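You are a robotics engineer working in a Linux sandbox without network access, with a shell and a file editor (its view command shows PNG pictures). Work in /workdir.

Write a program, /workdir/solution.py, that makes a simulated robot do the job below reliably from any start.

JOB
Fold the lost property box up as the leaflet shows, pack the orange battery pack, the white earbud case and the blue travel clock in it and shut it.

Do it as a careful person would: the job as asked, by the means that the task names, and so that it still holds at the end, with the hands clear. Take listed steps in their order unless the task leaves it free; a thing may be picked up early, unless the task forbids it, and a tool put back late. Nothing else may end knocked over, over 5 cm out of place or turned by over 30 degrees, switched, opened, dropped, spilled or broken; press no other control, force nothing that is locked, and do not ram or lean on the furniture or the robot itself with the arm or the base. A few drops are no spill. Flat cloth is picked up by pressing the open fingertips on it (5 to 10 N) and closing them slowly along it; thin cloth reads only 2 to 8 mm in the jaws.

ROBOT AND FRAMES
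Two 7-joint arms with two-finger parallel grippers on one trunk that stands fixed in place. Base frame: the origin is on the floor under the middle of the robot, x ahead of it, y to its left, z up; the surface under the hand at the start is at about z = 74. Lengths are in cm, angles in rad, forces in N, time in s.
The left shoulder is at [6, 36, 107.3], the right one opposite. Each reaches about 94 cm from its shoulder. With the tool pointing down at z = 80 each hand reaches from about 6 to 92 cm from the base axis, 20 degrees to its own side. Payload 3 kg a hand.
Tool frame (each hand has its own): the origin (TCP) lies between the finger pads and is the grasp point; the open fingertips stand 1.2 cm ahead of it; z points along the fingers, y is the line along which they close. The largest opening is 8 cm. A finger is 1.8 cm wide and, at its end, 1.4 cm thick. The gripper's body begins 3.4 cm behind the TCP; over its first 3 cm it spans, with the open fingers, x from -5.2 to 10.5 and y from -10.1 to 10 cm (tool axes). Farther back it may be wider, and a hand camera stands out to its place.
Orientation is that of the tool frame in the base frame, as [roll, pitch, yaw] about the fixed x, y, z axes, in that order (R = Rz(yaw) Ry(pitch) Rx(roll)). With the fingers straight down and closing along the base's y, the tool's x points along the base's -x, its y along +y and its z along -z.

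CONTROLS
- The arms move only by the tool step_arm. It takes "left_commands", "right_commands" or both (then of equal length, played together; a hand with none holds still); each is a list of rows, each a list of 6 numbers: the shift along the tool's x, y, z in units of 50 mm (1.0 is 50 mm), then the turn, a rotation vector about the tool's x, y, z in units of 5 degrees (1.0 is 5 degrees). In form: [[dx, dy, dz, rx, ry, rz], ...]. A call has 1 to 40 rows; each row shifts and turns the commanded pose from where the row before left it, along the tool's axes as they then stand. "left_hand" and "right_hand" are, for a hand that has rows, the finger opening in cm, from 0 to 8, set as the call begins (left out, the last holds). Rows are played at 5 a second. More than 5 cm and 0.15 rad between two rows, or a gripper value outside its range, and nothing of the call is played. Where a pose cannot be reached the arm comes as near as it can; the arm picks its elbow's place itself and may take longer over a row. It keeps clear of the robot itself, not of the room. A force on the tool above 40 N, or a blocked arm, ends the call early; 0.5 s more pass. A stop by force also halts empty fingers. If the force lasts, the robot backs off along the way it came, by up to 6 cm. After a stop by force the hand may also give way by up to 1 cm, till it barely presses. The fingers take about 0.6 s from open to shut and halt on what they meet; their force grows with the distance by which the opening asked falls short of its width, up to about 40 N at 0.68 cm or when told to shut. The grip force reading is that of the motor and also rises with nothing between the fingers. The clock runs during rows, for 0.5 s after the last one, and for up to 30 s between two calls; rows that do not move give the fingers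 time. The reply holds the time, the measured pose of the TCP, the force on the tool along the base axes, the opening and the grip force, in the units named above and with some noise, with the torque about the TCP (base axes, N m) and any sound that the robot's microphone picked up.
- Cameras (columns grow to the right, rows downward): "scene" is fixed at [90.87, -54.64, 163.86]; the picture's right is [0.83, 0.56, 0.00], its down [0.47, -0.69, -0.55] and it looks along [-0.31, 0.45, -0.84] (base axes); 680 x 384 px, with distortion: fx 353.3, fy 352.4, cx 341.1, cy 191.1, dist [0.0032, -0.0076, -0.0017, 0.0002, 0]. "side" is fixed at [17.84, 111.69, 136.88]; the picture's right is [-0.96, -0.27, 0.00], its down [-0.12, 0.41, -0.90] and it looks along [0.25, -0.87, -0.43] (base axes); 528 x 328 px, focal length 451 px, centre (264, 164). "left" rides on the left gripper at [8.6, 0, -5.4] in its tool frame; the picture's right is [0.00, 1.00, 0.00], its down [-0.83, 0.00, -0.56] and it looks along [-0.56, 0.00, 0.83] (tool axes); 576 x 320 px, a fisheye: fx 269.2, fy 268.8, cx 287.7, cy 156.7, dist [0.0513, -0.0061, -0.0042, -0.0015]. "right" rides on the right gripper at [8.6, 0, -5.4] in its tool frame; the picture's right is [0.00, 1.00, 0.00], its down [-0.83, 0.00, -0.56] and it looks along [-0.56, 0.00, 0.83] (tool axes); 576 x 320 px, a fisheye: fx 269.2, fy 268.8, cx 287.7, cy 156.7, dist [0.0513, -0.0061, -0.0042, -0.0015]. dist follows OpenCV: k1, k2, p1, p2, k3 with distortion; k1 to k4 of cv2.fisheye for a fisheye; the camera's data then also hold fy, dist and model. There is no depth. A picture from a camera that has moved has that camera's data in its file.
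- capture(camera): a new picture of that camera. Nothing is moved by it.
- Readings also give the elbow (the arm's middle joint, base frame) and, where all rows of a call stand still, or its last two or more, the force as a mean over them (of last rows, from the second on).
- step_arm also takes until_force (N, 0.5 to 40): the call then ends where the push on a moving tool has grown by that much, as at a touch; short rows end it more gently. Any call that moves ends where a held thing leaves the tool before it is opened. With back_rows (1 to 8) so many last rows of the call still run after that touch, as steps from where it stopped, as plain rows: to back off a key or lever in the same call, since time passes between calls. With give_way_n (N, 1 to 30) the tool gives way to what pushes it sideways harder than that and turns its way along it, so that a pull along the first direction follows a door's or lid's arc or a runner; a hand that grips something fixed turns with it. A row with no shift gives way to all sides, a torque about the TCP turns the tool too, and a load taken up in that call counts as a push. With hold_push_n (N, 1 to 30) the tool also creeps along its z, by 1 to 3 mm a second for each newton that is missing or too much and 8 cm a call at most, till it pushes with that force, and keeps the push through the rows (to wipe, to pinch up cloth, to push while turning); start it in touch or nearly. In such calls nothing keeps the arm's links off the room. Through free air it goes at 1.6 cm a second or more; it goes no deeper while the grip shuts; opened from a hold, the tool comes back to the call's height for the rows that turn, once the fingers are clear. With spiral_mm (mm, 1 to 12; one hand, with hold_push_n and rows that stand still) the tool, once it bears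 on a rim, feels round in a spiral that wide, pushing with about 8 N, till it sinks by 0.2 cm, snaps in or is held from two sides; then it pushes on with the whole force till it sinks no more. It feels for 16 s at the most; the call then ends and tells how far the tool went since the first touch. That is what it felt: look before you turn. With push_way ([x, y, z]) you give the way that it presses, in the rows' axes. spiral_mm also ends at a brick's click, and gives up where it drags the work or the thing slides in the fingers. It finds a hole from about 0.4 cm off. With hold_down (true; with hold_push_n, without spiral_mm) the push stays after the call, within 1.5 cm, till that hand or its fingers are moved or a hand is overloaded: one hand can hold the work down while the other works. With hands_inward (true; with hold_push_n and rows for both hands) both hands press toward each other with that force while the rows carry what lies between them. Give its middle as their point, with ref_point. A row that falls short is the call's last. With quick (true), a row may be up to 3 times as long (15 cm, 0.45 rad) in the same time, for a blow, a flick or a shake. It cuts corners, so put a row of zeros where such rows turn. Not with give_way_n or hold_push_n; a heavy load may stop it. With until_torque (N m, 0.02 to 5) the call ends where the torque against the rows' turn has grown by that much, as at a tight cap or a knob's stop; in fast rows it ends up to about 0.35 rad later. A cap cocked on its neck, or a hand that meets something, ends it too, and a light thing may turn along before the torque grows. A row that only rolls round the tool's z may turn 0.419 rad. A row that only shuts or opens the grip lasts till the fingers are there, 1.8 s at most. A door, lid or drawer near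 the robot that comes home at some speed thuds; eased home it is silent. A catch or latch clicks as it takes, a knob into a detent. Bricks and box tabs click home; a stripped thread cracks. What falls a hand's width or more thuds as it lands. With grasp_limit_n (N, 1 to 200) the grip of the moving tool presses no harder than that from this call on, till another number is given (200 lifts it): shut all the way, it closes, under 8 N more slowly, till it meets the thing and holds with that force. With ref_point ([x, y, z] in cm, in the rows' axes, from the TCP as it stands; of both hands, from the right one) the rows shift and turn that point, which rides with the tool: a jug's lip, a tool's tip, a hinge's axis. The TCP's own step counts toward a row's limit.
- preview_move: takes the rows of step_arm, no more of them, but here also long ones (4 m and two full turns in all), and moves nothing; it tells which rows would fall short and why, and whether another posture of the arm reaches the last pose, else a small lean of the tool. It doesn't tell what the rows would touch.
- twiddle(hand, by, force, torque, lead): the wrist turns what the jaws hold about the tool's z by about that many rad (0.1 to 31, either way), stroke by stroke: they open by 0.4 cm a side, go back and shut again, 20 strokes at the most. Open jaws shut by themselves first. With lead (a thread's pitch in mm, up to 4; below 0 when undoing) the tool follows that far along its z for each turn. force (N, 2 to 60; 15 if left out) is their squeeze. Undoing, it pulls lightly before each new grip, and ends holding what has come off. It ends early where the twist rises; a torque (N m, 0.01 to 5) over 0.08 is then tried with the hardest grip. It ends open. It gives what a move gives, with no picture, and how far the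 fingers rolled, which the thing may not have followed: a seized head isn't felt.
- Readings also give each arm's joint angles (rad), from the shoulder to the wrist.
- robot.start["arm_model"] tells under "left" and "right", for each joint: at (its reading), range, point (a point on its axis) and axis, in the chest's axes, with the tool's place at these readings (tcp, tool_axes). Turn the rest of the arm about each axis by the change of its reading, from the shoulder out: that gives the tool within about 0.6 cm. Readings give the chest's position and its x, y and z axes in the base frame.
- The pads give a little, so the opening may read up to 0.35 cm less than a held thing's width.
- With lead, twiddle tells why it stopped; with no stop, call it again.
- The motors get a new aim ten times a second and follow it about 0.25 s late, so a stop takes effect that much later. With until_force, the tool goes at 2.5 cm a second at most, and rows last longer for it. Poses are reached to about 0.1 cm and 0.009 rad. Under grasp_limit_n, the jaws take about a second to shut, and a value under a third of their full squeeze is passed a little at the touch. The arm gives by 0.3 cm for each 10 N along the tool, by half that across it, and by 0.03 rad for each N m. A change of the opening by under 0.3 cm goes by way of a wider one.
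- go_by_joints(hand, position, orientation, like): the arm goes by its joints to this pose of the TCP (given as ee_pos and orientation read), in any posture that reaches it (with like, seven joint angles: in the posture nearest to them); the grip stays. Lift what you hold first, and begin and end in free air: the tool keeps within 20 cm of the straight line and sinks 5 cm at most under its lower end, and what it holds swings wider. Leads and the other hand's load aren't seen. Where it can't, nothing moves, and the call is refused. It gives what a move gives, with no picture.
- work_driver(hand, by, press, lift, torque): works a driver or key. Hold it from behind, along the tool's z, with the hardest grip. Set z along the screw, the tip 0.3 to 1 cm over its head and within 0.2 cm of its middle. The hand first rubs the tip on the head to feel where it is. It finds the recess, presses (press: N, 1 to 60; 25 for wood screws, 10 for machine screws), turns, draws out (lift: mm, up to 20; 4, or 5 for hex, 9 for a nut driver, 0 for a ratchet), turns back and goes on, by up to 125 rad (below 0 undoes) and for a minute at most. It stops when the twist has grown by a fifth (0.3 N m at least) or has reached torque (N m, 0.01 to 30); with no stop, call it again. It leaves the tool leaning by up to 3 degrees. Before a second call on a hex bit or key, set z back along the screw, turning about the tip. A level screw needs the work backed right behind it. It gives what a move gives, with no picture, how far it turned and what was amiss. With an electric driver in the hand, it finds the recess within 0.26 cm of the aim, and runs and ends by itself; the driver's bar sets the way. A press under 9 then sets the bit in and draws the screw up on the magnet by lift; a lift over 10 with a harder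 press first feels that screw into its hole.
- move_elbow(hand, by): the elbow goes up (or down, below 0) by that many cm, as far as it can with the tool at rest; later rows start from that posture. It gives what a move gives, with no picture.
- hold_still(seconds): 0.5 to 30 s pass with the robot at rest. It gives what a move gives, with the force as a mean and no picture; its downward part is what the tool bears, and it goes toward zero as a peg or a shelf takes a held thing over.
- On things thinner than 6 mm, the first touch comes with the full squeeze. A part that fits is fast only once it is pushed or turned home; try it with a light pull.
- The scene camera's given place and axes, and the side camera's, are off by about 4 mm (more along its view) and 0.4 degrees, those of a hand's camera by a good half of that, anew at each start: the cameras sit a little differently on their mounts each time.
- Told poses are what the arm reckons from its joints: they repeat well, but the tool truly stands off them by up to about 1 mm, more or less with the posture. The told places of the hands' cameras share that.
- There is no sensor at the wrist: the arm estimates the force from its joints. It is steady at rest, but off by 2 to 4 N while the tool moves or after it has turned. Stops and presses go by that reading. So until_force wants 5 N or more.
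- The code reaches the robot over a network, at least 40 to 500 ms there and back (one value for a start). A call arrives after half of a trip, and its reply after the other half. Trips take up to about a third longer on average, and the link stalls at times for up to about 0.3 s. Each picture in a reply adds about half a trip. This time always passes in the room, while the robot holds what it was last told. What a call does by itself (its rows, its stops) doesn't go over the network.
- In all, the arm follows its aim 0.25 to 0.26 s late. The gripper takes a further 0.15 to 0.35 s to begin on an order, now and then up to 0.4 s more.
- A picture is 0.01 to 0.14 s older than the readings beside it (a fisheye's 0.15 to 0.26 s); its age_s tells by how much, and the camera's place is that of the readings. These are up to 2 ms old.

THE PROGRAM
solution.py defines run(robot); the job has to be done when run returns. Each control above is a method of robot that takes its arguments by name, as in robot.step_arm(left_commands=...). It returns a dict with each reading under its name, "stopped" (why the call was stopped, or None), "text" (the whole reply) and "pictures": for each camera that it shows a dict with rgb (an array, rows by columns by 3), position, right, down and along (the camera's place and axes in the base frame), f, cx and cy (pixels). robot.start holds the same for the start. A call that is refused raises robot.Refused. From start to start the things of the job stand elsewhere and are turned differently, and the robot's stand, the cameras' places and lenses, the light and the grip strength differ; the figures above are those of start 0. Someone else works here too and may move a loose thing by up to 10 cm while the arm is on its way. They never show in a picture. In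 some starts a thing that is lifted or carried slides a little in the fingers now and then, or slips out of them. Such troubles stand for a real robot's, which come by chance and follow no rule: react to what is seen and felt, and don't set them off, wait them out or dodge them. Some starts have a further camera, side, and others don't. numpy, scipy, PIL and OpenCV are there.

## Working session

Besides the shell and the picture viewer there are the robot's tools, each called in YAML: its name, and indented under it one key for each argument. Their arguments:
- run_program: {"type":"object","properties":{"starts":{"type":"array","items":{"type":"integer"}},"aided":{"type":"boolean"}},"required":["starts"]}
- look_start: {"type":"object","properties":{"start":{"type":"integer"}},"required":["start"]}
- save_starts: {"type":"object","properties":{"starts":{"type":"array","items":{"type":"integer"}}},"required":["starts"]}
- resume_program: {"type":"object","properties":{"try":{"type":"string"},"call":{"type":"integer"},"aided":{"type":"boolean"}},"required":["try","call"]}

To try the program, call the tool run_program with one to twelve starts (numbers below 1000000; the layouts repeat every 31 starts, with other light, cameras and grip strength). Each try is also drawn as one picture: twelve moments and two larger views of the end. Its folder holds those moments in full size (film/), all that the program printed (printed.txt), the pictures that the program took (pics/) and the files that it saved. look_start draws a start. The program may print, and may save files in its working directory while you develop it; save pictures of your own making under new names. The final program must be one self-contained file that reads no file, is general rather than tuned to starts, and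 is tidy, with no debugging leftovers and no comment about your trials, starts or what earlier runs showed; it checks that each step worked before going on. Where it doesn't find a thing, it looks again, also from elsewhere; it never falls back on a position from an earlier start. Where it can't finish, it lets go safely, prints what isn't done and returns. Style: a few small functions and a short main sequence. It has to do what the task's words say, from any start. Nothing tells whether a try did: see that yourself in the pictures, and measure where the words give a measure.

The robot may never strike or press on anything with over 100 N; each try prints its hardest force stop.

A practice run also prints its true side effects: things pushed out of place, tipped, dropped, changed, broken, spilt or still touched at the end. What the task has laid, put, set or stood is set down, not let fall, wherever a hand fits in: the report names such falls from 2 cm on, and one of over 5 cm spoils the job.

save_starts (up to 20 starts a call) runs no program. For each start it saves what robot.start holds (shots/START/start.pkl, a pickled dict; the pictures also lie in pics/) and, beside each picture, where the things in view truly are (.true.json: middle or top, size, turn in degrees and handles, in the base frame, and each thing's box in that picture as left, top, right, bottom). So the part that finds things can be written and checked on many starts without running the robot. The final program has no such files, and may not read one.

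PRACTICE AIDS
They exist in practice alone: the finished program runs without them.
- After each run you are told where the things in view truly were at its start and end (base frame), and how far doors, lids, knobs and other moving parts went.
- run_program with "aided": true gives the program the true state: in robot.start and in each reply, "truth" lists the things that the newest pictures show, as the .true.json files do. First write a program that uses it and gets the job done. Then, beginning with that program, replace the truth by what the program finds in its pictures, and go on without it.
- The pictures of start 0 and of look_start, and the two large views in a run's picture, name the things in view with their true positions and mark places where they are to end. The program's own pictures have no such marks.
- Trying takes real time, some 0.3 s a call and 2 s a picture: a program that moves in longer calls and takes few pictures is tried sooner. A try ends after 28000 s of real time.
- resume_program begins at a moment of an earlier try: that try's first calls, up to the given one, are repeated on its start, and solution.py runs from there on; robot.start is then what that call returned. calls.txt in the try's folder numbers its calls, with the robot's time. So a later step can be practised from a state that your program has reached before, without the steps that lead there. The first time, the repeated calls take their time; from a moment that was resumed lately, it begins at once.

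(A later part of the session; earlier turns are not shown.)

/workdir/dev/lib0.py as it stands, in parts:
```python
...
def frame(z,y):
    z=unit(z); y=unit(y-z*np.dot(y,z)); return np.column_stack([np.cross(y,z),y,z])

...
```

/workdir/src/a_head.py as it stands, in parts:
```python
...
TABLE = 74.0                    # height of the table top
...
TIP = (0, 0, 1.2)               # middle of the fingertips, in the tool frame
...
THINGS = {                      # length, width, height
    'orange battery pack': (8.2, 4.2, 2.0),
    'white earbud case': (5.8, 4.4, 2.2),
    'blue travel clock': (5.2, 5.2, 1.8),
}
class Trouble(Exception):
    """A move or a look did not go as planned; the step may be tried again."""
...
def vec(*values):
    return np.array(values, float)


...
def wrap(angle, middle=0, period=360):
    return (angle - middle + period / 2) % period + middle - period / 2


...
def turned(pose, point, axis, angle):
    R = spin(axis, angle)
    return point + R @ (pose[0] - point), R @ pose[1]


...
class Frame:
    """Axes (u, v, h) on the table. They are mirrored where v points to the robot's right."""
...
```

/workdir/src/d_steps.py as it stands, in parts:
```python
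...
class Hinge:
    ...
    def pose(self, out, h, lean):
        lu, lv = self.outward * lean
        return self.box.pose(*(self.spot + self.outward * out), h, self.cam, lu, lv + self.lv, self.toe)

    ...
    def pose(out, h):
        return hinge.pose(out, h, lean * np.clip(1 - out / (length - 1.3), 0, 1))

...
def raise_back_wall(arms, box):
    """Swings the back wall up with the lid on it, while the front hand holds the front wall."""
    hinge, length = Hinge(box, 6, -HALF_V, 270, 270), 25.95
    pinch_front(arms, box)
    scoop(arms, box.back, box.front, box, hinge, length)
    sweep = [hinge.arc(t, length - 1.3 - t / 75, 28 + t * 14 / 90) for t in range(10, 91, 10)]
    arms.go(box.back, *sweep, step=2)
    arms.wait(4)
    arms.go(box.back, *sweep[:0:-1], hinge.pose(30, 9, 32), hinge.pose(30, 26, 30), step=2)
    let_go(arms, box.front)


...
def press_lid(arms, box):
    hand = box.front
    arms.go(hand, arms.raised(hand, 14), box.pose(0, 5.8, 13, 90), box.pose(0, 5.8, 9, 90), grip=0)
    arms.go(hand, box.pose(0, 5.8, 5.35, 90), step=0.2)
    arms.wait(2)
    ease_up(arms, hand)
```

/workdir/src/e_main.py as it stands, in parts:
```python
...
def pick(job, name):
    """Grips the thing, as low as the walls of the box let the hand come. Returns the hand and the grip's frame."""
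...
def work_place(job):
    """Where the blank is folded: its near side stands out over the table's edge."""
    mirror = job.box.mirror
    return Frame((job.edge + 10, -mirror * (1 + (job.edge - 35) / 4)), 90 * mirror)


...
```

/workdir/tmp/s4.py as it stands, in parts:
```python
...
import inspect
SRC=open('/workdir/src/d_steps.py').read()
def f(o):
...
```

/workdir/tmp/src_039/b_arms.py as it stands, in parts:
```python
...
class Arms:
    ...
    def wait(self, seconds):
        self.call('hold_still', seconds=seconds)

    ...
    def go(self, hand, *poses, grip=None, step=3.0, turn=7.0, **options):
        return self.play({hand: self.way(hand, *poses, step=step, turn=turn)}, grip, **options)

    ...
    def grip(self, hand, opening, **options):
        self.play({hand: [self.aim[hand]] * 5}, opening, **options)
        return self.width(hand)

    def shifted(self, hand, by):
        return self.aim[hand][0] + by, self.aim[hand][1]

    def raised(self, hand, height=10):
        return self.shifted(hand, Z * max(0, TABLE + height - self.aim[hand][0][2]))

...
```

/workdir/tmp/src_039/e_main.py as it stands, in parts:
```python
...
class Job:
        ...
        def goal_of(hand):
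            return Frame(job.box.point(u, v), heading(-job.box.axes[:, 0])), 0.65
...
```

```bash
cd /workdir && cat src/e_main.py && cat dev/mk.py
```

```text
# ---------------------------------------------------------------- what is known

TRAY = ['floor', 'near side', 'far side', 'front wall']
COVER = ['back wall', 'lid', 'flap', 'near wing', 'far wing']
PACKING = {'white earbud case': (4.2, 1.5), 'blue travel clock': (-4.0, 1.5), 'orange battery pack': (0, -4.2)}


class Job:
    """The table, the box and the things as they were last seen."""

    def __init__(self, robot):
        self.arms = Arms(robot)
        self.offsets = {hand: np.zeros(6) for hand in HANDS}
        self.angles, self.trusted, self.things = {}, list(PANELS), {}
        self.box = self.edge = self.free = self.views = None

    def take(self, hand):
        return take(self.arms, hand, self.offsets[hand])

    def take_both(self, poses):
        for hand in HANDS:
            self.arms.untwist(hand, 1.6)
        self.arms.both({hand: [self.arms.raised(hand, 15)] for hand in HANDS})
        self.arms.both({hand: [pose] for hand, pose in poses.items()}, grip=8)
        self.views = [self.take(hand) for hand in HANDS]
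        for hand in HANDS:
            self.arms.untwist(hand)
        return self.views

    def look(self, middle=-5):
        """Finds the box anew with the cameras of both hands."""
        for height in (31, 42, 36):
            box = self.box
            try:
                self.take_both({box.front: camera_over(box, -6, middle + 17, height), box.back: camera_over(box, -6, middle - 17, height)})
            except Trouble as trouble:
                print(f'looking for the box: {trouble}')
                self.arms.back_off()
                continue
            found, share = fit_box(self.views, box, self.angles, self.trusted)
            if share < 0.7:
                guess = search_box(self.views, self.angles, box.course + np.arange(-40, 41, 4))
                found, share = max((found, share), fit_box(self.views, guess, self.angles, self.trusted), key=lambda fit: fit[1])
            if share > 0.4:
                self.box = found
                return
        raise Unfinished('the box is not to be seen')

    def measure(self, ranges):
        self.angles.update(fit_creases(self.views, self.box, self.angles, ranges))

    def angle(self, name, least=0, most=110):
        self.measure({name: (least, most)})
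        return self.angles[name]

    def lid_swing(self, share=1.0):
        """The back wall's angle and that share of the lid's."""
        self.measure({'back wall': (0, 90), 'lid': (0, 100)})
        return self.angles['back wall'] + self.angles['lid'] * share

    def achieve(self, what, act, done, middle=-5, tries=3):
        """Acts and looks until the look shows that it is done."""
        for n in range(tries):
            try:
                act(n)
            except Trouble as trouble:
                print(f'{what}: {trouble}')
                self.arms.back_off()
            self.look(middle)
            if done():
                return
        raise Unfinished(f'could not {what}')


def survey(job):
    """Finds the blank, the table's edge, the free places on the table and the things."""
    views = []
    for x, y, h in ((37, 28, 48), (54, 22, 42), (46, 36, 44), (44, 16, 50)):
        views += job.take_both({hand: camera_over(BASE, x, y * SIDE[hand], h) for hand in HANDS})
        if len(views) > 2:
            fits = [fit_box(views, search_box(views, {}, course + np.arange(-60, 61, 4)), {}, job.trusted) for course in (90, 270)]
            job.box, share = max(fits, key=lambda fit: fit[1])
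            if share > 0.5:
                break
    else:
        raise Unfinished('the flat box is not to be seen')
    job.edge = find_edge(views[:2], job.box)
    job.free = free_table(views, job.box, job.edge)
    for name in THINGS:
        misfit, middle, course = spot(job, views, name)
        if misfit < 4:
            job.things[name] = Frame(middle, course)


def calibrate(job):
    """Learns how each hand's camera sits on its mount from three views of the flat blank."""
    box = job.box
    places = [{box.front: (u, 12 + turn / 12, h, 15, 180 - turn), box.back: (u, -24 - turn / 12, h, 15, 180 + turn)}
              for u, h, turn in ((-5, 34, 0), (0, 24, 45), (-2, 30, 85))]
    pairs = [job.take_both({hand: camera_over(box, *place) for hand, place in both.items()}) for both in places]
    for hand, views in zip(HANDS, zip(*pairs)):
        if fit_box(views, box, {}, job.trusted, calibrate=True)[1] > 0.7:
            job.offsets[hand] = views[0].offset


# ---------------------------------------------------------------- the things

def spot(job, views, name):
    return min((find_thing(view, name, (job.edge - 2, job.edge + 55), (-80, 80)) for view in views), key=lambda match: match[0])


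def nearer_hand(point):
    return 'left' if point[1] > 0 else 'right'


def look_at_thing(job, hand, name, point, height=27):
    away = point - shoulder(hand)
    beyond = max(0, np.linalg.norm(away) - 68)
    x, y, _ = point - unit(away) * beyond - X * 6
    job.arms.go(hand, job.arms.raised(hand, 15))
    job.arms.go(hand, camera_over(BASE, x, y, height, max(-10, 15 - 1.5 * beyond)), grip=8)
    misfit, middle, course = find_thing(job.take(hand), name, point[0] + vec(-18, 18), point[1] + vec(-18, 18))
    return Frame(middle, course) if misfit < 2 else None


def locate(job, name):
    """Looks for the thing where it was last seen and then all over the table. Returns the hand over it."""
    places = [job.things[name].origin] if name in job.things else []
    places += [BASE.point(job.edge + x, y) for y in (-36, -12, 36, 12, -58, 58) for x in (10, 28)]
    for place in places:
        hand = nearer_hand(place)
        job.arms.aside(*[other for other in HANDS if other != hand])
        for _ in range(4):
            thing = look_at_thing(job, hand, name, place)
            if thing is None:
                break
            job.things[name], moved, place = thing, np.linalg.norm(thing.origin - place), thing.origin
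            if moved < 2.5:
                return hand
    raise Unfinished(f'the {name} is not to be seen')


def outline(job, name):
    length, width, _ = THINGS[name]
    return job.things[name].place(rim(strip(width / 2, -length / 2, length / 2))[0])


def best_grip(job, name):
    """The camera's heading, the span and the opening of the grip that leaves the fingers most room."""
    thing, (length, width, _) = job.things[name], THINGS[name]
    card = job.box.place(np.vstack([points for points, _, _ in folded(job.angles).values()]))
    obstacles = [(card[card[:, 2] > TABLE + 1], 2.8)] + [(outline(job, other), 2.1) for other in job.things if other != name]

    def gap(cam, span):
        frame, room = Frame(thing.origin, cam), 1.6
        for points, finger in obstacles:
            across, along, _ = abs((points - frame.origin) @ frame.axes).T
            room = across[along < 1.4].min(initial=span / 2 + finger + room) - span / 2 - finger
        return room

    course = wrap(thing.course, 180, 90 if length == width else 180)
    grips = [(course, width)] + [(wrap(course + 90, 180, 180), length)] * (length < 7)
    cam, span = max(grips, key=lambda grip: min(0.6, gap(*grip)))
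    return cam, span, min(7.6, span + 2 * max(0.35, gap(cam, span)))


def draw_closer(arms, hand, middle, height):
    """Draws a thing that lies far out toward the shoulder, under the tip of a leaning hand."""
    away, distance = unit(middle - shoulder(hand)), np.linalg.norm(middle - shoulder(hand))

    def toe(out, h):
        lean = np.interp(out, [REACH, FARTHEST], [12, 38])
        return BASE.pose(*(shoulder(hand) + away * out)[:2], h, heading(away), *(-lean * away[:2]), TOE)

    out = min(distance, FARTHEST)
    end = REACH - (distance - out)
    arms.go(hand, toe(end - 10, 16), toe(end, 9), toe(out, height + 2), toe(out, height + 0.6), grip=0)
    arms.go(hand, toe(out, height - 0.25), step=0.1, pressing=True)
    arms.go(hand, toe(end, height - 0.25), step=0.3, pressing=True)
    arms.go(hand, toe(end, 9), toe(end - 10, 16))


def pick(job, name):
    """Grips the thing, as low as the walls of the box let the hand come. Returns the hand and the grip's frame."""
    arms, hand = job.arms, locate(job, name)
    if np.linalg.norm(job.things[name].origin - shoulder(hand)) > REACH + 3.5:
        draw_closer(arms, hand, job.things[name].origin, THINGS[name][2])
        hand = locate(job, name)
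    middle, (cam, span, opening) = job.things[name].origin, best_grip(job, name)
    arms.go(hand, leaning_in(hand, middle + Z * 9, cam), leaning_in(hand, middle + Z * 5.8, cam), grip=opening)
    if arms.go(hand, leaning_in(hand, middle + Z * 0.35, cam), step=0.4, until_force=12):
        if arms.pose(hand)[0][2] > TABLE + 1.3 + TIP[2]:
            raise Trouble(f'the fingers met something beside the {name}')
        arms.go(hand, arms.shifted(hand, Z * 0.2))
    if abs(arms.grip(hand, 0, grasp_limit_n=30) - span) > 0.6:
        raise Trouble(f'the {name} is not gripped where it was seen')
    return hand, Frame(middle, cam)


def move_thing(job, name, goal_of, high, low):
    """Carries the thing to the frame that `goal_of` gives for the hand. The heights are those of the fingertips."""
    arms = job.arms
    hand, held = pick(job, name)
    goal = goal_of(hand)
    turn = wrap(goal.course - held.course)
    p, R = turned(arms.aim[hand], held.origin, Z, turn)
    p = p + goal.origin - held.origin + Z * (TABLE + TIP[2] - p[2])
    arms.go(hand, arms.shifted(hand, Z * 2), step=0.5)
    try:
        arms.go(hand, arms.raised(hand, high + TIP[2]), (p + Z * high, R), step=2, holding=True)
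    finally:
        job.things[name] = Frame(arms.pose(hand)[0], job.things[name].course + turn)
    if arms.width(hand) < THINGS[name][1] - 1:
        raise Trouble(f'the {name} has slipped out')
    arms.go(hand, (p + Z * 3.6, R))
    arms.go(hand, (p + Z * low, R), step=0.3, until_force=12)
    arms.grip(hand, arms.width(hand) + 0.9, grasp_limit_n=200)
    arms.go(hand, arms.raised(hand, 12))


def work_place(job):
    """Where the blank is folded: its near side stands out over the table's edge."""
    mirror = job.box.mirror
    return Frame((job.edge + 10, -mirror * (1 + (job.edge - 35) / 4)), 90 * mirror)


def work_area(job):
    """For each cell of the table, how far it is from all that the box and the fingers will sweep."""
    goal, swept = work_place(job), 0
    for share in np.linspace(0, 1, 9):
        swept = swept | footprint(job.box.toward(goal, share), folded({}), PLAN)
    u, v, _ = np.moveaxis((PLAN - goal.origin) @ goal.axes, 2, 0)
    swept |= (u < 14) & (v > -35) & (v < 38) | (u < 18) & (v > -15) & (v < 38)
    return cv2.distanceTransform(1 - swept, cv2.DIST_L2, 5) / PLAN_DENSITY


def parking_place(job, hand, name):
    """The nearest free place outside the work area, with room for the fingers and the hand above them."""
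    def widened(cells, x, y):
        return cv2.dilate(cells.astype(np.uint8), np.ones((x * PLAN_DENSITY, y * PLAN_DENSITY), np.uint8)) > 0

    taken, clutter = ~job.free | (work_area(job) < 0.5), ~job.free & (PLAN[..., 0] > job.edge + 35)
    for other, thing in job.things.items():
        distance = np.linalg.norm(PLAN - thing.origin, axis=2)
        taken |= (distance < THINGS[other][0] / 2 + 1) & (other != name)
        clutter &= distance > 8
    reach = np.linalg.norm(PLAN - shoulder(hand), axis=2)
    cost = np.linalg.norm(PLAN - job.things[name].origin, axis=2) + 5 * np.maximum(0, reach - REACH)
    cost[widened(taken, 10, 9) | widened(clutter, 8, 22) | (reach > REACH + 3)] = np.inf
    if np.isinf(cost.min()):
        raise Unfinished(f'there is no free place for the {name}')
    return Frame(PLAN.reshape(-1, 3)[cost.argmin()], 180)


def in_the_way(job, name):
    cells = np.round((outline(job, name) - PLAN[0, 0])[:, :2] * PLAN_DENSITY).astype(int)
    return work_area(job)[cells[:, 0], cells[:, 1]].min() < 0.1


def clear_the_table(job):
    for name in THINGS:
        if name not in job.things:
            locate(job, name)
    for name in THINGS:
        for _ in range(5):
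            if not in_the_way(job, name):
                break
            try:
                move_thing(job, name, lambda hand: parking_place(job, hand, name), 3.9, 0.45)
            except Trouble as trouble:
                print(f'moving the {name} aside: {trouble}')
                job.arms.back_off()
                locate(job, name)
        else:
            raise Unfinished(f'could not move the {name} aside')


def is_packed(job, name):
    place = job.box.point(*PACKING[name])
    matches = [find_thing(view, name, place[0] + vec(-9, 9), place[1] + vec(-9, 9), 0.2) for view in job.views]
    return any(misfit < 3 and np.linalg.norm(middle - place) < 1.6 for misfit, middle, _ in matches)


def pack(job):
    def place(hand):
        return Frame(job.box.point(*PACKING[name]), heading(-job.box.axes[:, 0]))

    slide_box(job, job.edge + 11, 2)
    for name in 2 * list(PACKING):
        if not is_packed(job, name):
            job.achieve(f'pack the {name}', lambda n: move_thing(job, name, place, 7, 1), lambda: is_packed(job, name), 0, 5)


# ---------------------------------------------------------------- the steps of the leaflet

def bring_blank(job):
    goal = work_place(job)
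    job.look()
    job.achieve('slide the blank to the edge', lambda n: drag(job.arms, job.box, goal, job.edge),
                lambda: job.box.near(goal, 2, 2) and abs(job.box.origin[0] - goal.origin[0]) < 0.7, tries=8)
    calibrate(job)
    job.look()


def slide_box(job, x, y):
    goal = Frame((x, y * job.box.mirror), 90 * job.box.mirror)

    def act(n):
        job.arms.aside(job.box.back)
        pinch_front(job.arms, job.box)
        carry_box(job.arms, job.box.front, job.box, goal)
        let_go(job.arms, job.box.front)
        job.box = goal

    if not job.box.near(goal, 0.8, 2):
        job.achieve('slide the box', act, lambda: job.box.near(goal, 0.8, 2))


def fold_sides(job):
    job.trusted = ['front wall', 'inner wall'] + COVER
    job.achieve('lift the far side', lambda n: start_far_side(job.arms, job.box, 4 * n), lambda: job.angle('far side') > 5)
    for side in SIDES:
        name = f'{SIDES[side]} side'
        job.angles[name] = 90
        job.achieve(f'fold the {name} up', lambda n: fold_side(job.arms, job.box, side, 160 + 4 * n), lambda: job.angle(name) > 84)


def fold_ears(job):
    for side, end, over, least in ((1, -1, 163, 85), (-1, -1, 163, 85), (-1, 1, 147, 76), (1, 1, 147, 76)):
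        name = f'{SIDES[side]} {ENDS[end]} ear'
        job.angles[name] = 90
        job.achieve(f'fold the {name} in', lambda n: fold_ear(job.arms, job.box, side, end, over + 5 * n), lambda: job.angle(name) > least)


def fold_front(job):
    def act(n):
        job.arms.aside(job.box.front)
        pinch_side(job.arms, job.box.back, job.box, 1, -1)
        raise_front_wall(job.arms, job.box)
        roll_inner_wall(job.arms, job.box)
        let_go(job.arms, job.box.back)
        job.arms.aside(job.box.back)
        press_tabs_home(job.arms, job.box, both_tabs)

    both_tabs = job.arms.clicks + 2
    job.trusted = TRAY + COVER
    job.angles.update({name: 90 for name in PANELS if name not in COVER + ['floor']})
    job.achieve('roll the front wall over', act, lambda: job.arms.clicks >= both_tabs)


def to_lid_place(job):
    """Slides the tray to where both hands can work the lid, with the near wing out over the table's edge."""
    slide_box(job, job.edge + 10, np.interp(job.edge, [35, 45, 55], [26, 18, 14]))


def fold_back(job):
    def rise():
        return job.lid_swing(LID / (LID + WALL))

    def raise_wall(n):
        to_lid_place(job)
        raise_back_wall(job.arms, job.box)
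        job.angles['back wall'] = 30

    def fold(n):
        if n > 0 and rise() < 18:
            job.achieve('raise the back wall', raise_wall, lambda: rise() > 18, -12)
        fold_flap(job.arms, job.box, rise())
        job.angles.update({'back wall': 0, 'lid': 1, 'flap': 68})

    job.trusted = TRAY
    job.achieve('raise the back wall', raise_wall, lambda: rise() > 18, -12)
    job.achieve('fold the flap', fold, lambda: job.angle('flap') > 55, -12)


def fold_wings(job):
    def fold(n):
        to_lid_place(job)
        if side > 0 and job.angles.get(name, 0) < 30:
            start_far_wing(job.arms, job.box, 4 * n)
            job.look(-12)
        fold_wing(job.arms, job.box, side, 160 + 4 * n)
        job.angles[name] = 90

    for side in SIDES:
        name = f'{SIDES[side]} wing'
        job.achieve(f'fold the {name} up', fold, lambda: job.angle(name) > 86, -12)


def shut(job):
    def resting_swing():
        job.arms.wait(6)
        job.look(0)
        return job.lid_swing()

    def close(n):
        arms, swing = job.arms, resting_swing() if n else 2
        if swing < 75:
            slide_box(job, min(job.edge + 14, 66), 17)
            lift_lid(arms, job.box, max(2, swing))
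        else:
            take_up_lid(arms, job.box)
        tuck_flap(arms, job.box)
        job.angles.update({'back wall': 88, 'lid': 88, 'flap': 90})

    def is_down(least):
        return job.lid_swing() >= least and max(sticking_out(view, job.box, job.angles) for view in job.views) < 0.02

    job.achieve('close the lid', close, lambda: is_down(168), 0)
    job.achieve('press the lid shut', lambda n: press_lid(job.arms, job.box), lambda: is_down(178), 0)


STEPS = [
    ('finding the box and the things', survey),
    ('making room', clear_the_table),
    ('bringing the blank to the edge', bring_blank),
    ('the sides', fold_sides),
    ('the ears', fold_ears),
    ('the front wall', fold_front),
    ('the back wall and the flap', fold_back),
    ('the wings', fold_wings),
    ('packing', pack),
    ('shutting the lid', shut),
]


def run(robot):
    job = Job(robot)
    for n, (_, step) in enumerate(STEPS):
        try:
            step(job)
        except (Trouble, Unfinished) as reason:
            print(f'Stopped: {reason}. Not done: ' + ', '.join(what for what, _ in STEPS[n:]) + '.')
            job.arms.back_off()
            return
    print('The box is folded, packed and shut.')
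"""mk.py [subst=1] [stop=99] [resume=RUN:STEP] [final=1] -> solution.py"""
import sys,glob,pickle,base64,py_compile,numpy as np
o=dict(a.split('=') for a in sys.argv[1:])
core=''.join(open(f'/workdir/src/{n}.py').read() for n in ('a_head','b_arms','c_see','d_steps','e_main'))
if 'final' not in o:
    res=None
    if 'resume' in o:
        r,st=o['resume'].split(':'); d=glob.glob(f'/workdir/runs/{r}*')[0]
        n,k,state=pickle.load(open(f'{d}/state_{st}.pkl','rb'))
        if int(st)>1: state['free']=None
        res=(n,k,base64.b64encode(pickle.dumps(state)).decode()); print('resume',d,'call',n)
    core+=open('/workdir/dev/hook.py').read().replace('SUBST_FLAG',o.get('subst','0')).replace('RESUME_DATA',repr(res)).replace('STOP_AT',o.get('stop','99'))
open('/workdir/solution.py','w').write(core); py_compile.compile('/workdir/solution.py',doraise=True)
```

```bash
cd /workdir; echo; cat dev/hist.py; ls runs | tail -12
```

```text
"""hist.py RUN 'panel,panel' [min change]: how some creases changed, by step"""
exec(open('/workdir/dev/off.py').read())
def short(n): return ''.join(w[0] for w in n.split()).upper() if ' ' in n else n
names=sys.argv[2].split(','); th=float(sys.argv[3]) if len(sys.argv)>3 else 1.5
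a,b=(int(sys.argv[4]),int(sys.argv[5])) if len(sys.argv)>5 else (0,9999)
for d in sorted(glob.glob(f'runs/{sys.argv[1]}*')):
    L,S=load(d); T={}; last={}; out=d[5:]+':'; tg=None
    for n,tag,name,args,r in L:
        T.update({x['name']:x for x in r.get('truth') or []})
        if 'lost property box' not in T or not a<=n<=b: continue
        A=tangles({'truth':T}); ch={k:A[k] for k in names if k in A and abs(A[k]-last.get(k,0))>th}; last.update(ch)
        if ch:
            t=tag.split('/')[-1][:9]
            out+=(f' |{n} {t}' if t!=tg else ''); tg=t; out+=' '+','.join(f"{short(k) if len(names)>1 else ''}{v:.0f}" for k,v in ch.items())
    print(out)
048_start81
048_start82
048_start83
048_start84
049_start78
050_start78
051_start85
051_start86
051_start89
051_start90
051_start91
051_start92
```

View /workdir/tmp/a.png

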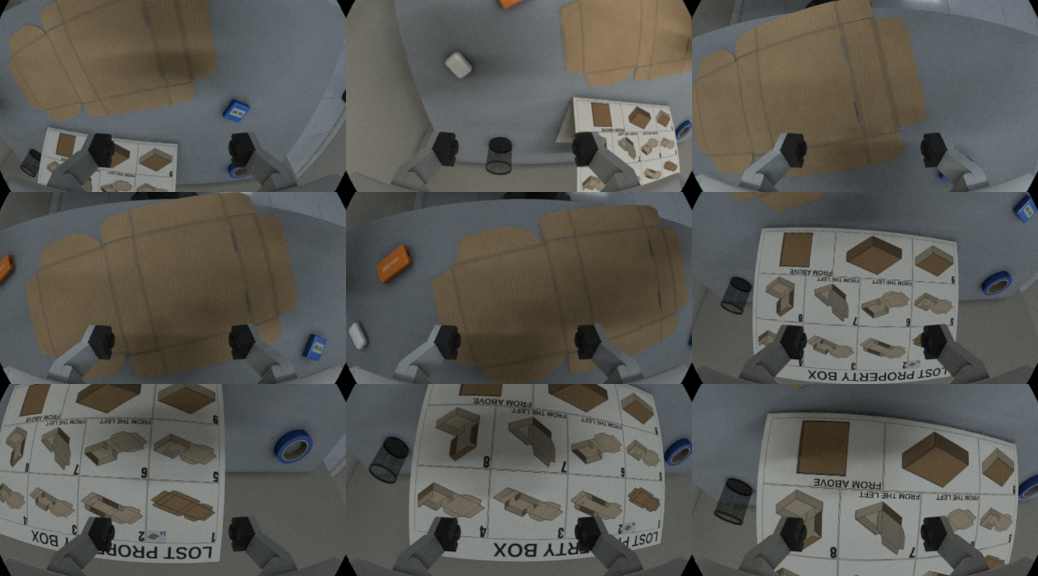

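```bash
cd /workdir && python3 dev/hist.py 051 'near back ear,far back ear' 2 | cut -c1-400; python3 dev/hist.py 051 'back wall,lid' 6 | cut -c1-700; cat dev/off.py | head -40; cat dev/dryrun.py
```

```text
051_start85: |100 crease NBE-17 NBE-30 NBE-14 FBE-17 FBE-44 FBE-20 |133 fold_ear FBE158 FBE92 NBE158 NBE92 |202 scoop NBE88 |456 look FBE90
051_start86: |115 crease NBE-20 NBE-43 NBE-20 FBE-18 FBE-48 FBE-22 |149 fold_ear FBE159 FBE93 NBE159 NBE94 |239 let_go FBE90 |488 look NBE90
051_start89: |111 crease NBE-17 NBE-30 NBE-14 FBE-17 FBE-47 FBE-22 |144 fold_ear FBE158 FBE93 NBE158 NBE93 |461 look NBE90,FBE90
051_start90: |90 crease NBE-18 NBE-31 NBE-14 FBE-18 FBE-49 FBE-23 |126 fold_ear FBE160 FBE94 NBE159 NBE93 |196 scoop NBE90 |448 look FBE90
051_start91: |115 crease NBE-19 NBE-36 NBE-17 FBE-18 FBE-47 FBE-18 |149 fold_ear FBE157 FBE92 NBE160 NBE94 |492 look NBE90,FBE90
051_start92: |114 crease NBE-22 NBE-41 NBE-19 FBE-17 FBE-47 FBE-19 |147 fold_ear FBE158 FBE93 NBE156 NBE91 |465 look FBE90
051_start85: |83 start_far BW11 BW0 |264 raise_bac BW66,lid26 BW27 |272 look lid9 |283 fold_flap lid2 |296 fold_wing BW0 |440 lift_lid BW62,lid18 |445 swing_lid BW90,lid45 |448 tuck_flap lid69 lid81 lid90
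051_start86: |98 start_far BW11 BW1 |282 raise_bac BW73,lid17 BW30 |290 look lid4 |314 fold_wing BW0 |459 lift_lid BW60,lid16 |464 swing_lid lid44 BW90 |467 tuck_flap lid68 lid79 lid89
051_start89: |94 start_far BW11 BW1 |269 raise_bac BW74,lid16 BW30 |277 look lid4 |301 fold_wing BW0 |445 lift_lid BW60,lid15 |450 swing_lid lid45 BW90 |453 tuck_flap lid69 lid78 lid89
051_start90: |73 start_far BW11 BW0 |256 raise_bac BW74,lid16 BW30 |264 look lid3 |288 fold_wing BW0 |432 lift_lid BW62,lid15 |437 swing_lid BW90,lid45 |440 tuck_flap lid69 lid81 lid89
051_start91: |98 start_far BW11 BW1 |276 raise_bac BW74,lid16 BW30 |284 look lid3 |308 fold_wing BW0 |476 lift_lid BW62,lid15 |481 swing_lid lid44 BW90 |484 tuck_flap lid68 lid81 lid89
051_start92: |97 start_far BW11 BW0 |272 raise_bac BW78,lid12 BW31 |280 look lid-1 |304 fold_wing BW4 |449 lift_lid BW63,lid12 |454 swing_lid lid44 BW90 |457 tuck_flap lid69 lid84 |473 press_lid lid92
import sys,json,glob,pickle,time
exec(''.join(open(f'/workdir/src/{n}.py').read() for n in ('a_head','b_arms','c_see','d_steps','e_main')))
np.set_printoptions(precision=2,suppress=True,linewidth=200,legacy='1.25')
EDGES=[35,50,45,35,45,45,45,45,40,45,40,45,45,45,40,45,50,40,55,40,50,45,40,50,40,50,45,50,40,40,45]
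def load(d): return pickle.load(open(d+'/log.pkl','rb'))
def startno(d): return int(d.split('start')[-1].split('_')[0])
def mkview(s,cal=True): return View(s['picture'],s['offset'] if cal else (0,)*6,s['tool'],s['opening'])
def tbox(s):
    b=s['truth']['lost property box']; return Frame(b['centre'],b['yaw']-90)
def tangles(s):
    near,far=('right','left')[::tbox(s).mirror]; out={}
    for name in PANELS:
        t=s['truth'].get('lost property box '+name.replace('near',near).replace('far',far).replace('flap','lid flap').replace('wing','lid wing'))
        if t: out[name]=t['now']
    return out
def bright(rgb): return np.clip(rgb[...,::-1]*(230/np.percentile(rgb,98)),0,255).astype(np.uint8)
def grid_out(ims,cols,f='/workdir/tmp/a.png'):
    H=max(i.shape[0] for i in ims); W=max(i.shape[1] for i in ims)
    ims=[cv2.copyMakeBorder(i,0,H-i.shape[0],0,W-i.shape[1],0) for i in ims]
    while len(ims)%cols: ims.append(ims[0]*0)
    cv2.imwrite(f,np.vstack([np.hstack(ims[i:i+cols]) for i in range(0,len(ims),cols)]))
import sys; sys.path.insert(0,'/workdir/dev')
import dry, numpy as np
exec(''.join(open(f'/workdir/src/{n}.py').read() for n in ('a_head','b_arms','c_see','d_steps','e_main')))
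def setup(edge,m,near=2.0):
    global job
    R=dry.Fake(edge,near=near); job=Job(R); job.edge=edge
    job.box=Frame((edge+12,5),90*m+10)
    return job
Job.take=lambda s,h:None
def _look(s,middle=-5):
    box=s.box; s.take_both({box.front: camera_over(box, -6, middle + 17, 31), box.back: camera_over(box, -6, middle - 17, 31)})
Job.look=_look
def _ach(s,what,act,done,middle=-5,tries=3):
    s.arms.robot.tag=what; act(0)
    if 'blank' in what: s.box=Frame(work_place(s).origin+X*0.8,work_place(s).course)
    s.look(middle)
    if 'lift the' in what: s.angles[what[9:]]=10
Job.achieve=_ach
Job.lid_swing=lambda j,s=1:33
Job.measure=lambda j,r:None
_P=[0]
def is_packed(j,n):
    _P[0]+=1; return _P[0]>3
fit_box=lambda *a,**k:(None,0)
_g=Arms.grip
def _grip(s,h,o,**k):
    import traceback
    names=[f.name for f in traceback.extract_stack()]
    w=0.6 if 'pinch_front' in names or 'roll_inner_wall' in names else 0.15
    if 'pick' in names: w=sys._getframe(1).f_locals['span']
    return _g(s,h,max(o,w) if o==0 else o,**k)
Arms.grip=_grip
def look_at_thing(job,hand,name,point,height=27,_f=look_at_thing):
    global find_thing
    find_thing=lambda *a:(0,job.things[name].origin,job.things[name].course)
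    return _f(job,hand,name,point,height)
if __name__=='__main__':
    edge,m=int(sys.argv[1]),int(sys.argv[2]); job=setup(edge,m)
    job.things={'orange battery pack':Frame((edge+30,-30),30),'white earbud case':Frame((edge+8,-48),120),'blue travel clock':Frame((edge+18,48),60)}
    only=sys.argv[3:] 
    for what,step in STEPS[2:]:
        if only and step.__name__ not in only:
            job.box=work_place(job) if step in (bring_blank,fold_sides,fold_ears,fold_front) else Frame((edge+10,(20-.3*(edge-35))*m),90*m) if step!=pack else Frame((min(edge+14,66),17*m),90*m)
            job.look(); continue
        step(job)
    print('== edge',edge,m)
    for (t,k),v in job.arms.robot.report.items(): print(' ',t,v[1])
```

```bash
cd /workdir && cp -r src src_bak_1730 && python3 - <<'E'
import re
p='src/d_steps.py'; s=open(p).read()
s=s.replace("""    arms.go(box.back, *sweep, step=2)
    arms.wait(4)
""","""    arms.go(box.back, *sweep, step=2)
    arms.go(box.back, hinge.pose(0.3, 4.8, 42), step=1.5)
    arms.wait(3)
""")
s=s.replace("""    arms.go(hand, box.pose(0, 5.8, 5.35, 90), step=0.2)
""","""    arms.go(hand, box.pose(0, 5.8, 5.35, 90), step=0.2, until_force=20)
""")
open(p,'w').write(s)
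p='src/e_main.py'; s=open(p).read()
a=s.index("def move_thing("); b=s.index("def work_place(")
s=s[:a]+'''def set_down(arms, hand, pose, height):
    """Lowers what the hand holds to that height above the pose, or till it touches, and lets go."""
    arms.go(hand, (pose[0] + Z * 3.25, pose[1]))
    arms.go(hand, (pose[0] + Z * height, pose[1]), step=0.3, until_force=12)
    arms.grip(hand, arms.width(hand) + 0.9, grasp_limit_n=200)
    arms.go(hand, arms.raised(hand, 12))


def move_thing(job, name, goal_of, high, low):
    """Carries the thing to the frame that `goal_of` gives for the hand. The heights are those of the fingertips."""
    arms = job.arms
    hand, held = pick(job, name)
    start, width, goal = arms.aim[hand], arms.width(hand), goal_of(hand)
    turn = wrap(goal.course - held.course)
    p, R = turned(start, held.origin, Z, turn)
    p = p + goal.origin - held.origin + Z * (TABLE + TIP[2] + GRIP_HEIGHT - p[2])
    try:
        arms.go(hand, arms.shifted(hand, Z * 2), step=0.5)
        arms.go(hand, arms.raised(hand, high + TIP[2]), (p + Z * (high - GRIP_HEIGHT), R), step=2, holding=True)
    except Trouble:
        pass
'''+s[b:]
E
grep -n "0.35" src/e_main.py
```

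```text
166:    return cam, span, min(7.6, span + 2 * max(0.35, gap(cam, span)))
193:    if arms.go(hand, leaning_in(hand, middle + Z * 0.35, cam), step=0.4, until_force=12):
```

```bash
cd /workdir && python3 - <<'E'
p='src/d_steps.py'; s=open(p).read()
s=s.replace("""    arms.go(box.back, *sweep, step=2)
    arms.wait(4)
""","""    arms.go(box.back, *sweep, step=2)
    arms.go(box.back, hinge.pose(0.3, 4.8, 42), step=1.5)
    arms.wait(3)
""")
open(p,'w').write(s)
p='src/e_main.py'; s=open(p).read()
a=s.index("def move_thing("); b=s.index("def work_place(")
s=s[:a]+'''def move_thing(job, name, goal_of, high, low):
    """Carries the thing to the frame that `goal_of` gives for the hand, or else puts it back.

    The heights are those of the fingertips on the way and as they let go.
    """
    def over(frame, h):
        p, R = turned(grip, held.origin, Z, wrap(frame.course - held.course))
        return vec(*(p + frame.origin - held.origin)[:2], TABLE + TIP[2] + h), R

    def set_down(frame, h):
        arms.go(hand, over(frame, 3.6))
        arms.go(hand, over(frame, h), step=0.3, until_force=12)
        arms.grip(hand, arms.width(hand) + 0.9, grasp_limit_n=200)
        arms.go(hand, arms.raised(hand, 12))

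    arms = job.arms
    hand, held = pick(job, name)
    grip, width, goal = arms.aim[hand], arms.width(hand), goal_of(hand)
    try:
        arms.go(hand, arms.shifted(hand, Z * 2), step=0.5)
        arms.go(hand, over(held, high), over(goal, high), step=2, holding=True)
        if arms.width(hand) < THINGS[name][1] - 1:
            raise Trouble(f'the {name} has slipped out')
        set_down(goal, low)
    except Trouble:
        if abs(arms.width(hand) - width) < 0.5:
            arms.go(hand, arms.raised(hand, high + TIP[2]), over(held, high))
            set_down(held, 0.45)
        raise
    finally:
        job.things[name] = Frame(arms.pose(hand)[0], job.things[name].course + goal.course - held.course)


'''+s[b:]
s=s.replace("""PACKING = {'white earbud case': (4.2, 1.5), 'blue travel clock': (-4.0, 1.5), 'orange battery pack': (0, -4.2)}""",
"""PACKING = {'orange battery pack': (0, -5.0), 'white earbud case': (4.5, 1.7), 'blue travel clock': (-4.6, 1.8)}""")
s=s.replace("""        except (Trouble, Unfinished) as reason:
""","""        except Exception as reason:
""")
open(p,'w').write(s)
E
diff -r src src_bak_1730 | head -20; for e in 35 45 55; do python3 dev/dryrun.py $e 1 fold_back pack 2>&1 | tail -8; done; cat dev/hook.py
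```

```text
diff -r src/d_steps.py src_bak_1730/d_steps.py
239,240c239
<     arms.go(box.back, hinge.pose(0.3, 4.8, 42), step=1.5)
<     arms.wait(3)
---
>     arms.wait(4)
359c358
<     arms.go(hand, box.pose(0, 5.8, 5.35, 90), step=0.2, until_force=20)
---
>     arms.go(hand, box.pose(0, 5.8, 5.35, 90), step=0.2)
diff -r src/e_main.py src_bak_1730/e_main.py
7c7
< PACKING = {'orange battery pack': (0, -5.0), 'white earbud case': (4.5, 1.7), 'blue travel clock': (-4.6, 1.8)}
---
> PACKING = {'white earbud case': (4.2, 1.5), 'blue travel clock': (-4.0, 1.5), 'orange battery pack': (0, -4.2)}
203,216c203
<     """Carries the thing to the frame that `goal_of` gives for the hand, or else puts it back.
< 
<     The heights are those of the fingertips on the way and as they let go.
<     """
== edge 35 1
== edge 45 1
== edge 55 1


# ======================= development hook =======================
import pickle, traceback, base64, time, atexit
np.set_printoptions(precision=2, suppress=True, linewidth=200)
SUBST = SUBST_FLAG
RESUME = RESUME_DATA
_print = print
DETAIL = []
def note(*a): DETAIL.append(' '.join(map(str, a)))
def print(*a):
    note(*a); _print(*a)
LOG, SHOTS, TRUTH, COUNT = [], [], {}, [RESUME[0] if RESUME else 0]
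_call, _take, _look, _measure, _locate, _packed = Arms.call, Job.take, Job.look, Job.measure, locate, is_packed
def where():
    skip = ('call', 'hcall', 'play', 'go', 'both', 'grip', 'press', '<lambda>', '<module>', 'where', 'achieve', 'run', 'hrun', 'htake', 'hlook', 'take', 'wait', '<listcomp>', 'hlocate', 'take_both')
    return '/'.join(f.name for f in traceback.extract_stack() if 'solution' in f.filename and f.name not in skip)
def hcall(self, name, **a):
    COUNT[0] += 1
    r = _call(self, name, **a)
    LOG.append((COUNT[0], where(), name, a, {k: v for k, v in r.items() if k not in ('pictures', 'text')}))
    TRUTH.update({x['name']: x for x in r.get('truth') or []})
    extra = [l for l in r['text'].split('\n') if l and not l.startswith(('time', 'left_', 'right_', 'chest', 'left joints allow', 'right joints allow')) and 'stops so far' not in l and 'as much as was asked' not in l]
    if extra and name != 'capture':
        (note if 'left the tool' in extra[0] or extra == ['heard: click, click'] else print)(f'  !![{COUNT[0]}] {where()}:', ' | '.join(extra)[:150])
    return r
Arms.call = hcall
def htake(self, hand):
    TRUTH_BEFORE = None
    v = _take(self, hand)
    SHOTS.append(dict(n=COUNT[0], tag=where(), hand=hand, picture=v.data, tool=self.arms.pose(hand), opening=self.arms.width(hand), offset=self.offsets[hand].copy(),
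                      truth=dict(TRUTH), angles=dict(self.angles), trusted=list(self.trusted), edge=self.edge, box=self.box and (self.box.origin, self.box.course)))
    return v
Job.take = htake
def true_box():
    b = TRUTH.get('lost property box')
    return b and Frame(b['centre'], b['yaw'] - 90)
def true_angles(box):
    near, far = ('right', 'left')[::box.mirror]
    out = {}
    for name in PANELS:
        t = TRUTH.get('lost property box ' + name.replace('near', near).replace('far', far).replace('flap', 'lid flap').replace('wing', 'lid wing'))
        if t: out[name] = t['now']
    return out
def short(n): return ''.join(w[0] for w in n.split()).upper() if ' ' in n else n
LASTA = {}
def hlook(self, middle=-5):
    _look(self, middle)
    t = true_box()
    if t:
        A = true_angles(t); ch = {n: a for n, a in A.items() if abs(a - LASTA.get(n, 0)) > 2}; LASTA.update(ch)
        d = (self.box.origin - t.origin) @ t.axes
        note(f'[{COUNT[0]}] {where()} box={t.origin[:2]},{wrap(t.course):.0f} err={d[:2]},{wrap(self.box.course - t.course):.1f}', *[f'{short(n)}={a:.0f}' for n, a in ch.items()])
        if SUBST and not self.box.near(t, 0.3, 1.5): self.box = t
        if SUBST: self.angles.update(A)
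    else:
        note(f'[{COUNT[0]}] {where()} box={self.box.origin[:2]},{wrap(self.box.course):.1f}')
Job.look = hlook
def hmeasure(self, ranges):
    _measure(self, ranges)
    t = true_box(); A = true_angles(t) if t else {}
    note('   ', *[f'{n}: {self.angles[n]}' + (f' ({A[n]:.0f})' if n in A else '') for n in ranges],
         *([np.array([sticking_out(v, self.box, self.angles) for v in self.views]) * 100] if self.angles.get('lid', 0) > 50 else []))
Job.measure = hmeasure
def hlocate(job, name):
    hand = _locate(job, name); t = TRUTH.get(name); f = job.things[name]
    note(f'[{COUNT[0]}] {name[:5]} at {f.origin[:2]},{f.course:.0f}', *([f"err={f.origin[:2] - t['centre'][:2]},{wrap(f.course - t['yaw'], 0, 90):.0f}"] if t else []))
    return hand
locate = hlocate
def hpacked(job, name):
    got = _packed(job, name); t = TRUTH.get(name)
    if t:
        p = (vec(*t['centre']) - job.box.origin) @ job.box.axes; true = bool(np.all(abs(p[:2]) < 8) and p[2] < 4)
        note(f'   {name[:5]} packed: seen {got} true {true} {p}')
        if SUBST: return true
    return got
is_packed = hpacked
_run = run
def run(robot):
    global STEPS
    def wrapped(n, step):
        def hrun(job):
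            if RESUME and n < RESUME[1]: return
            if RESUME and n == RESUME[1]:
                job.__dict__.update(pickle.loads(base64.b64decode(RESUME[2])))
                job.box = Frame(*job.box); job.things = {k: Frame(*v) for k, v in job.things.items()}
            state = {k: v for k, v in job.__dict__.items() if k not in ('arms', 'views')}
            if job.box:
                state.update(box=(job.box.origin, job.box.course), things={k: (v.origin, v.course) for k, v in job.things.items()})
                pickle.dump((COUNT[0], n, state), open(f'state_{n}.pkl', 'wb'))
            if n >= STOP_AT: raise SystemExit
            step(job)
            if n == 0: note('edge', job.edge, 'box', job.box.origin[:2], round(job.box.course), {k[:5]: v.origin[:2] for k, v in job.things.items()})
        return hrun
    STEPS = [(what, wrapped(n, step)) for n, (what, step) in enumerate(STEPS)]
    if 'left_ee_pos' not in robot.start:
        robot.start = robot.hold_still(seconds=0.5); COUNT[0] += 1
    TRUTH.update({x['name']: x for x in robot.start.get('truth') or []})
    try:
        _run(robot)
    except SystemExit:
        pass
    finally:
        pickle.dump((LOG, SHOTS), open('log.pkl', 'wb'))
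        open('detail.txt', 'w').write('\n'.join(DETAIL) + '\n')
```

```bash
cd /workdir && python3 dev/mk.py
```

```text
(no output)
```

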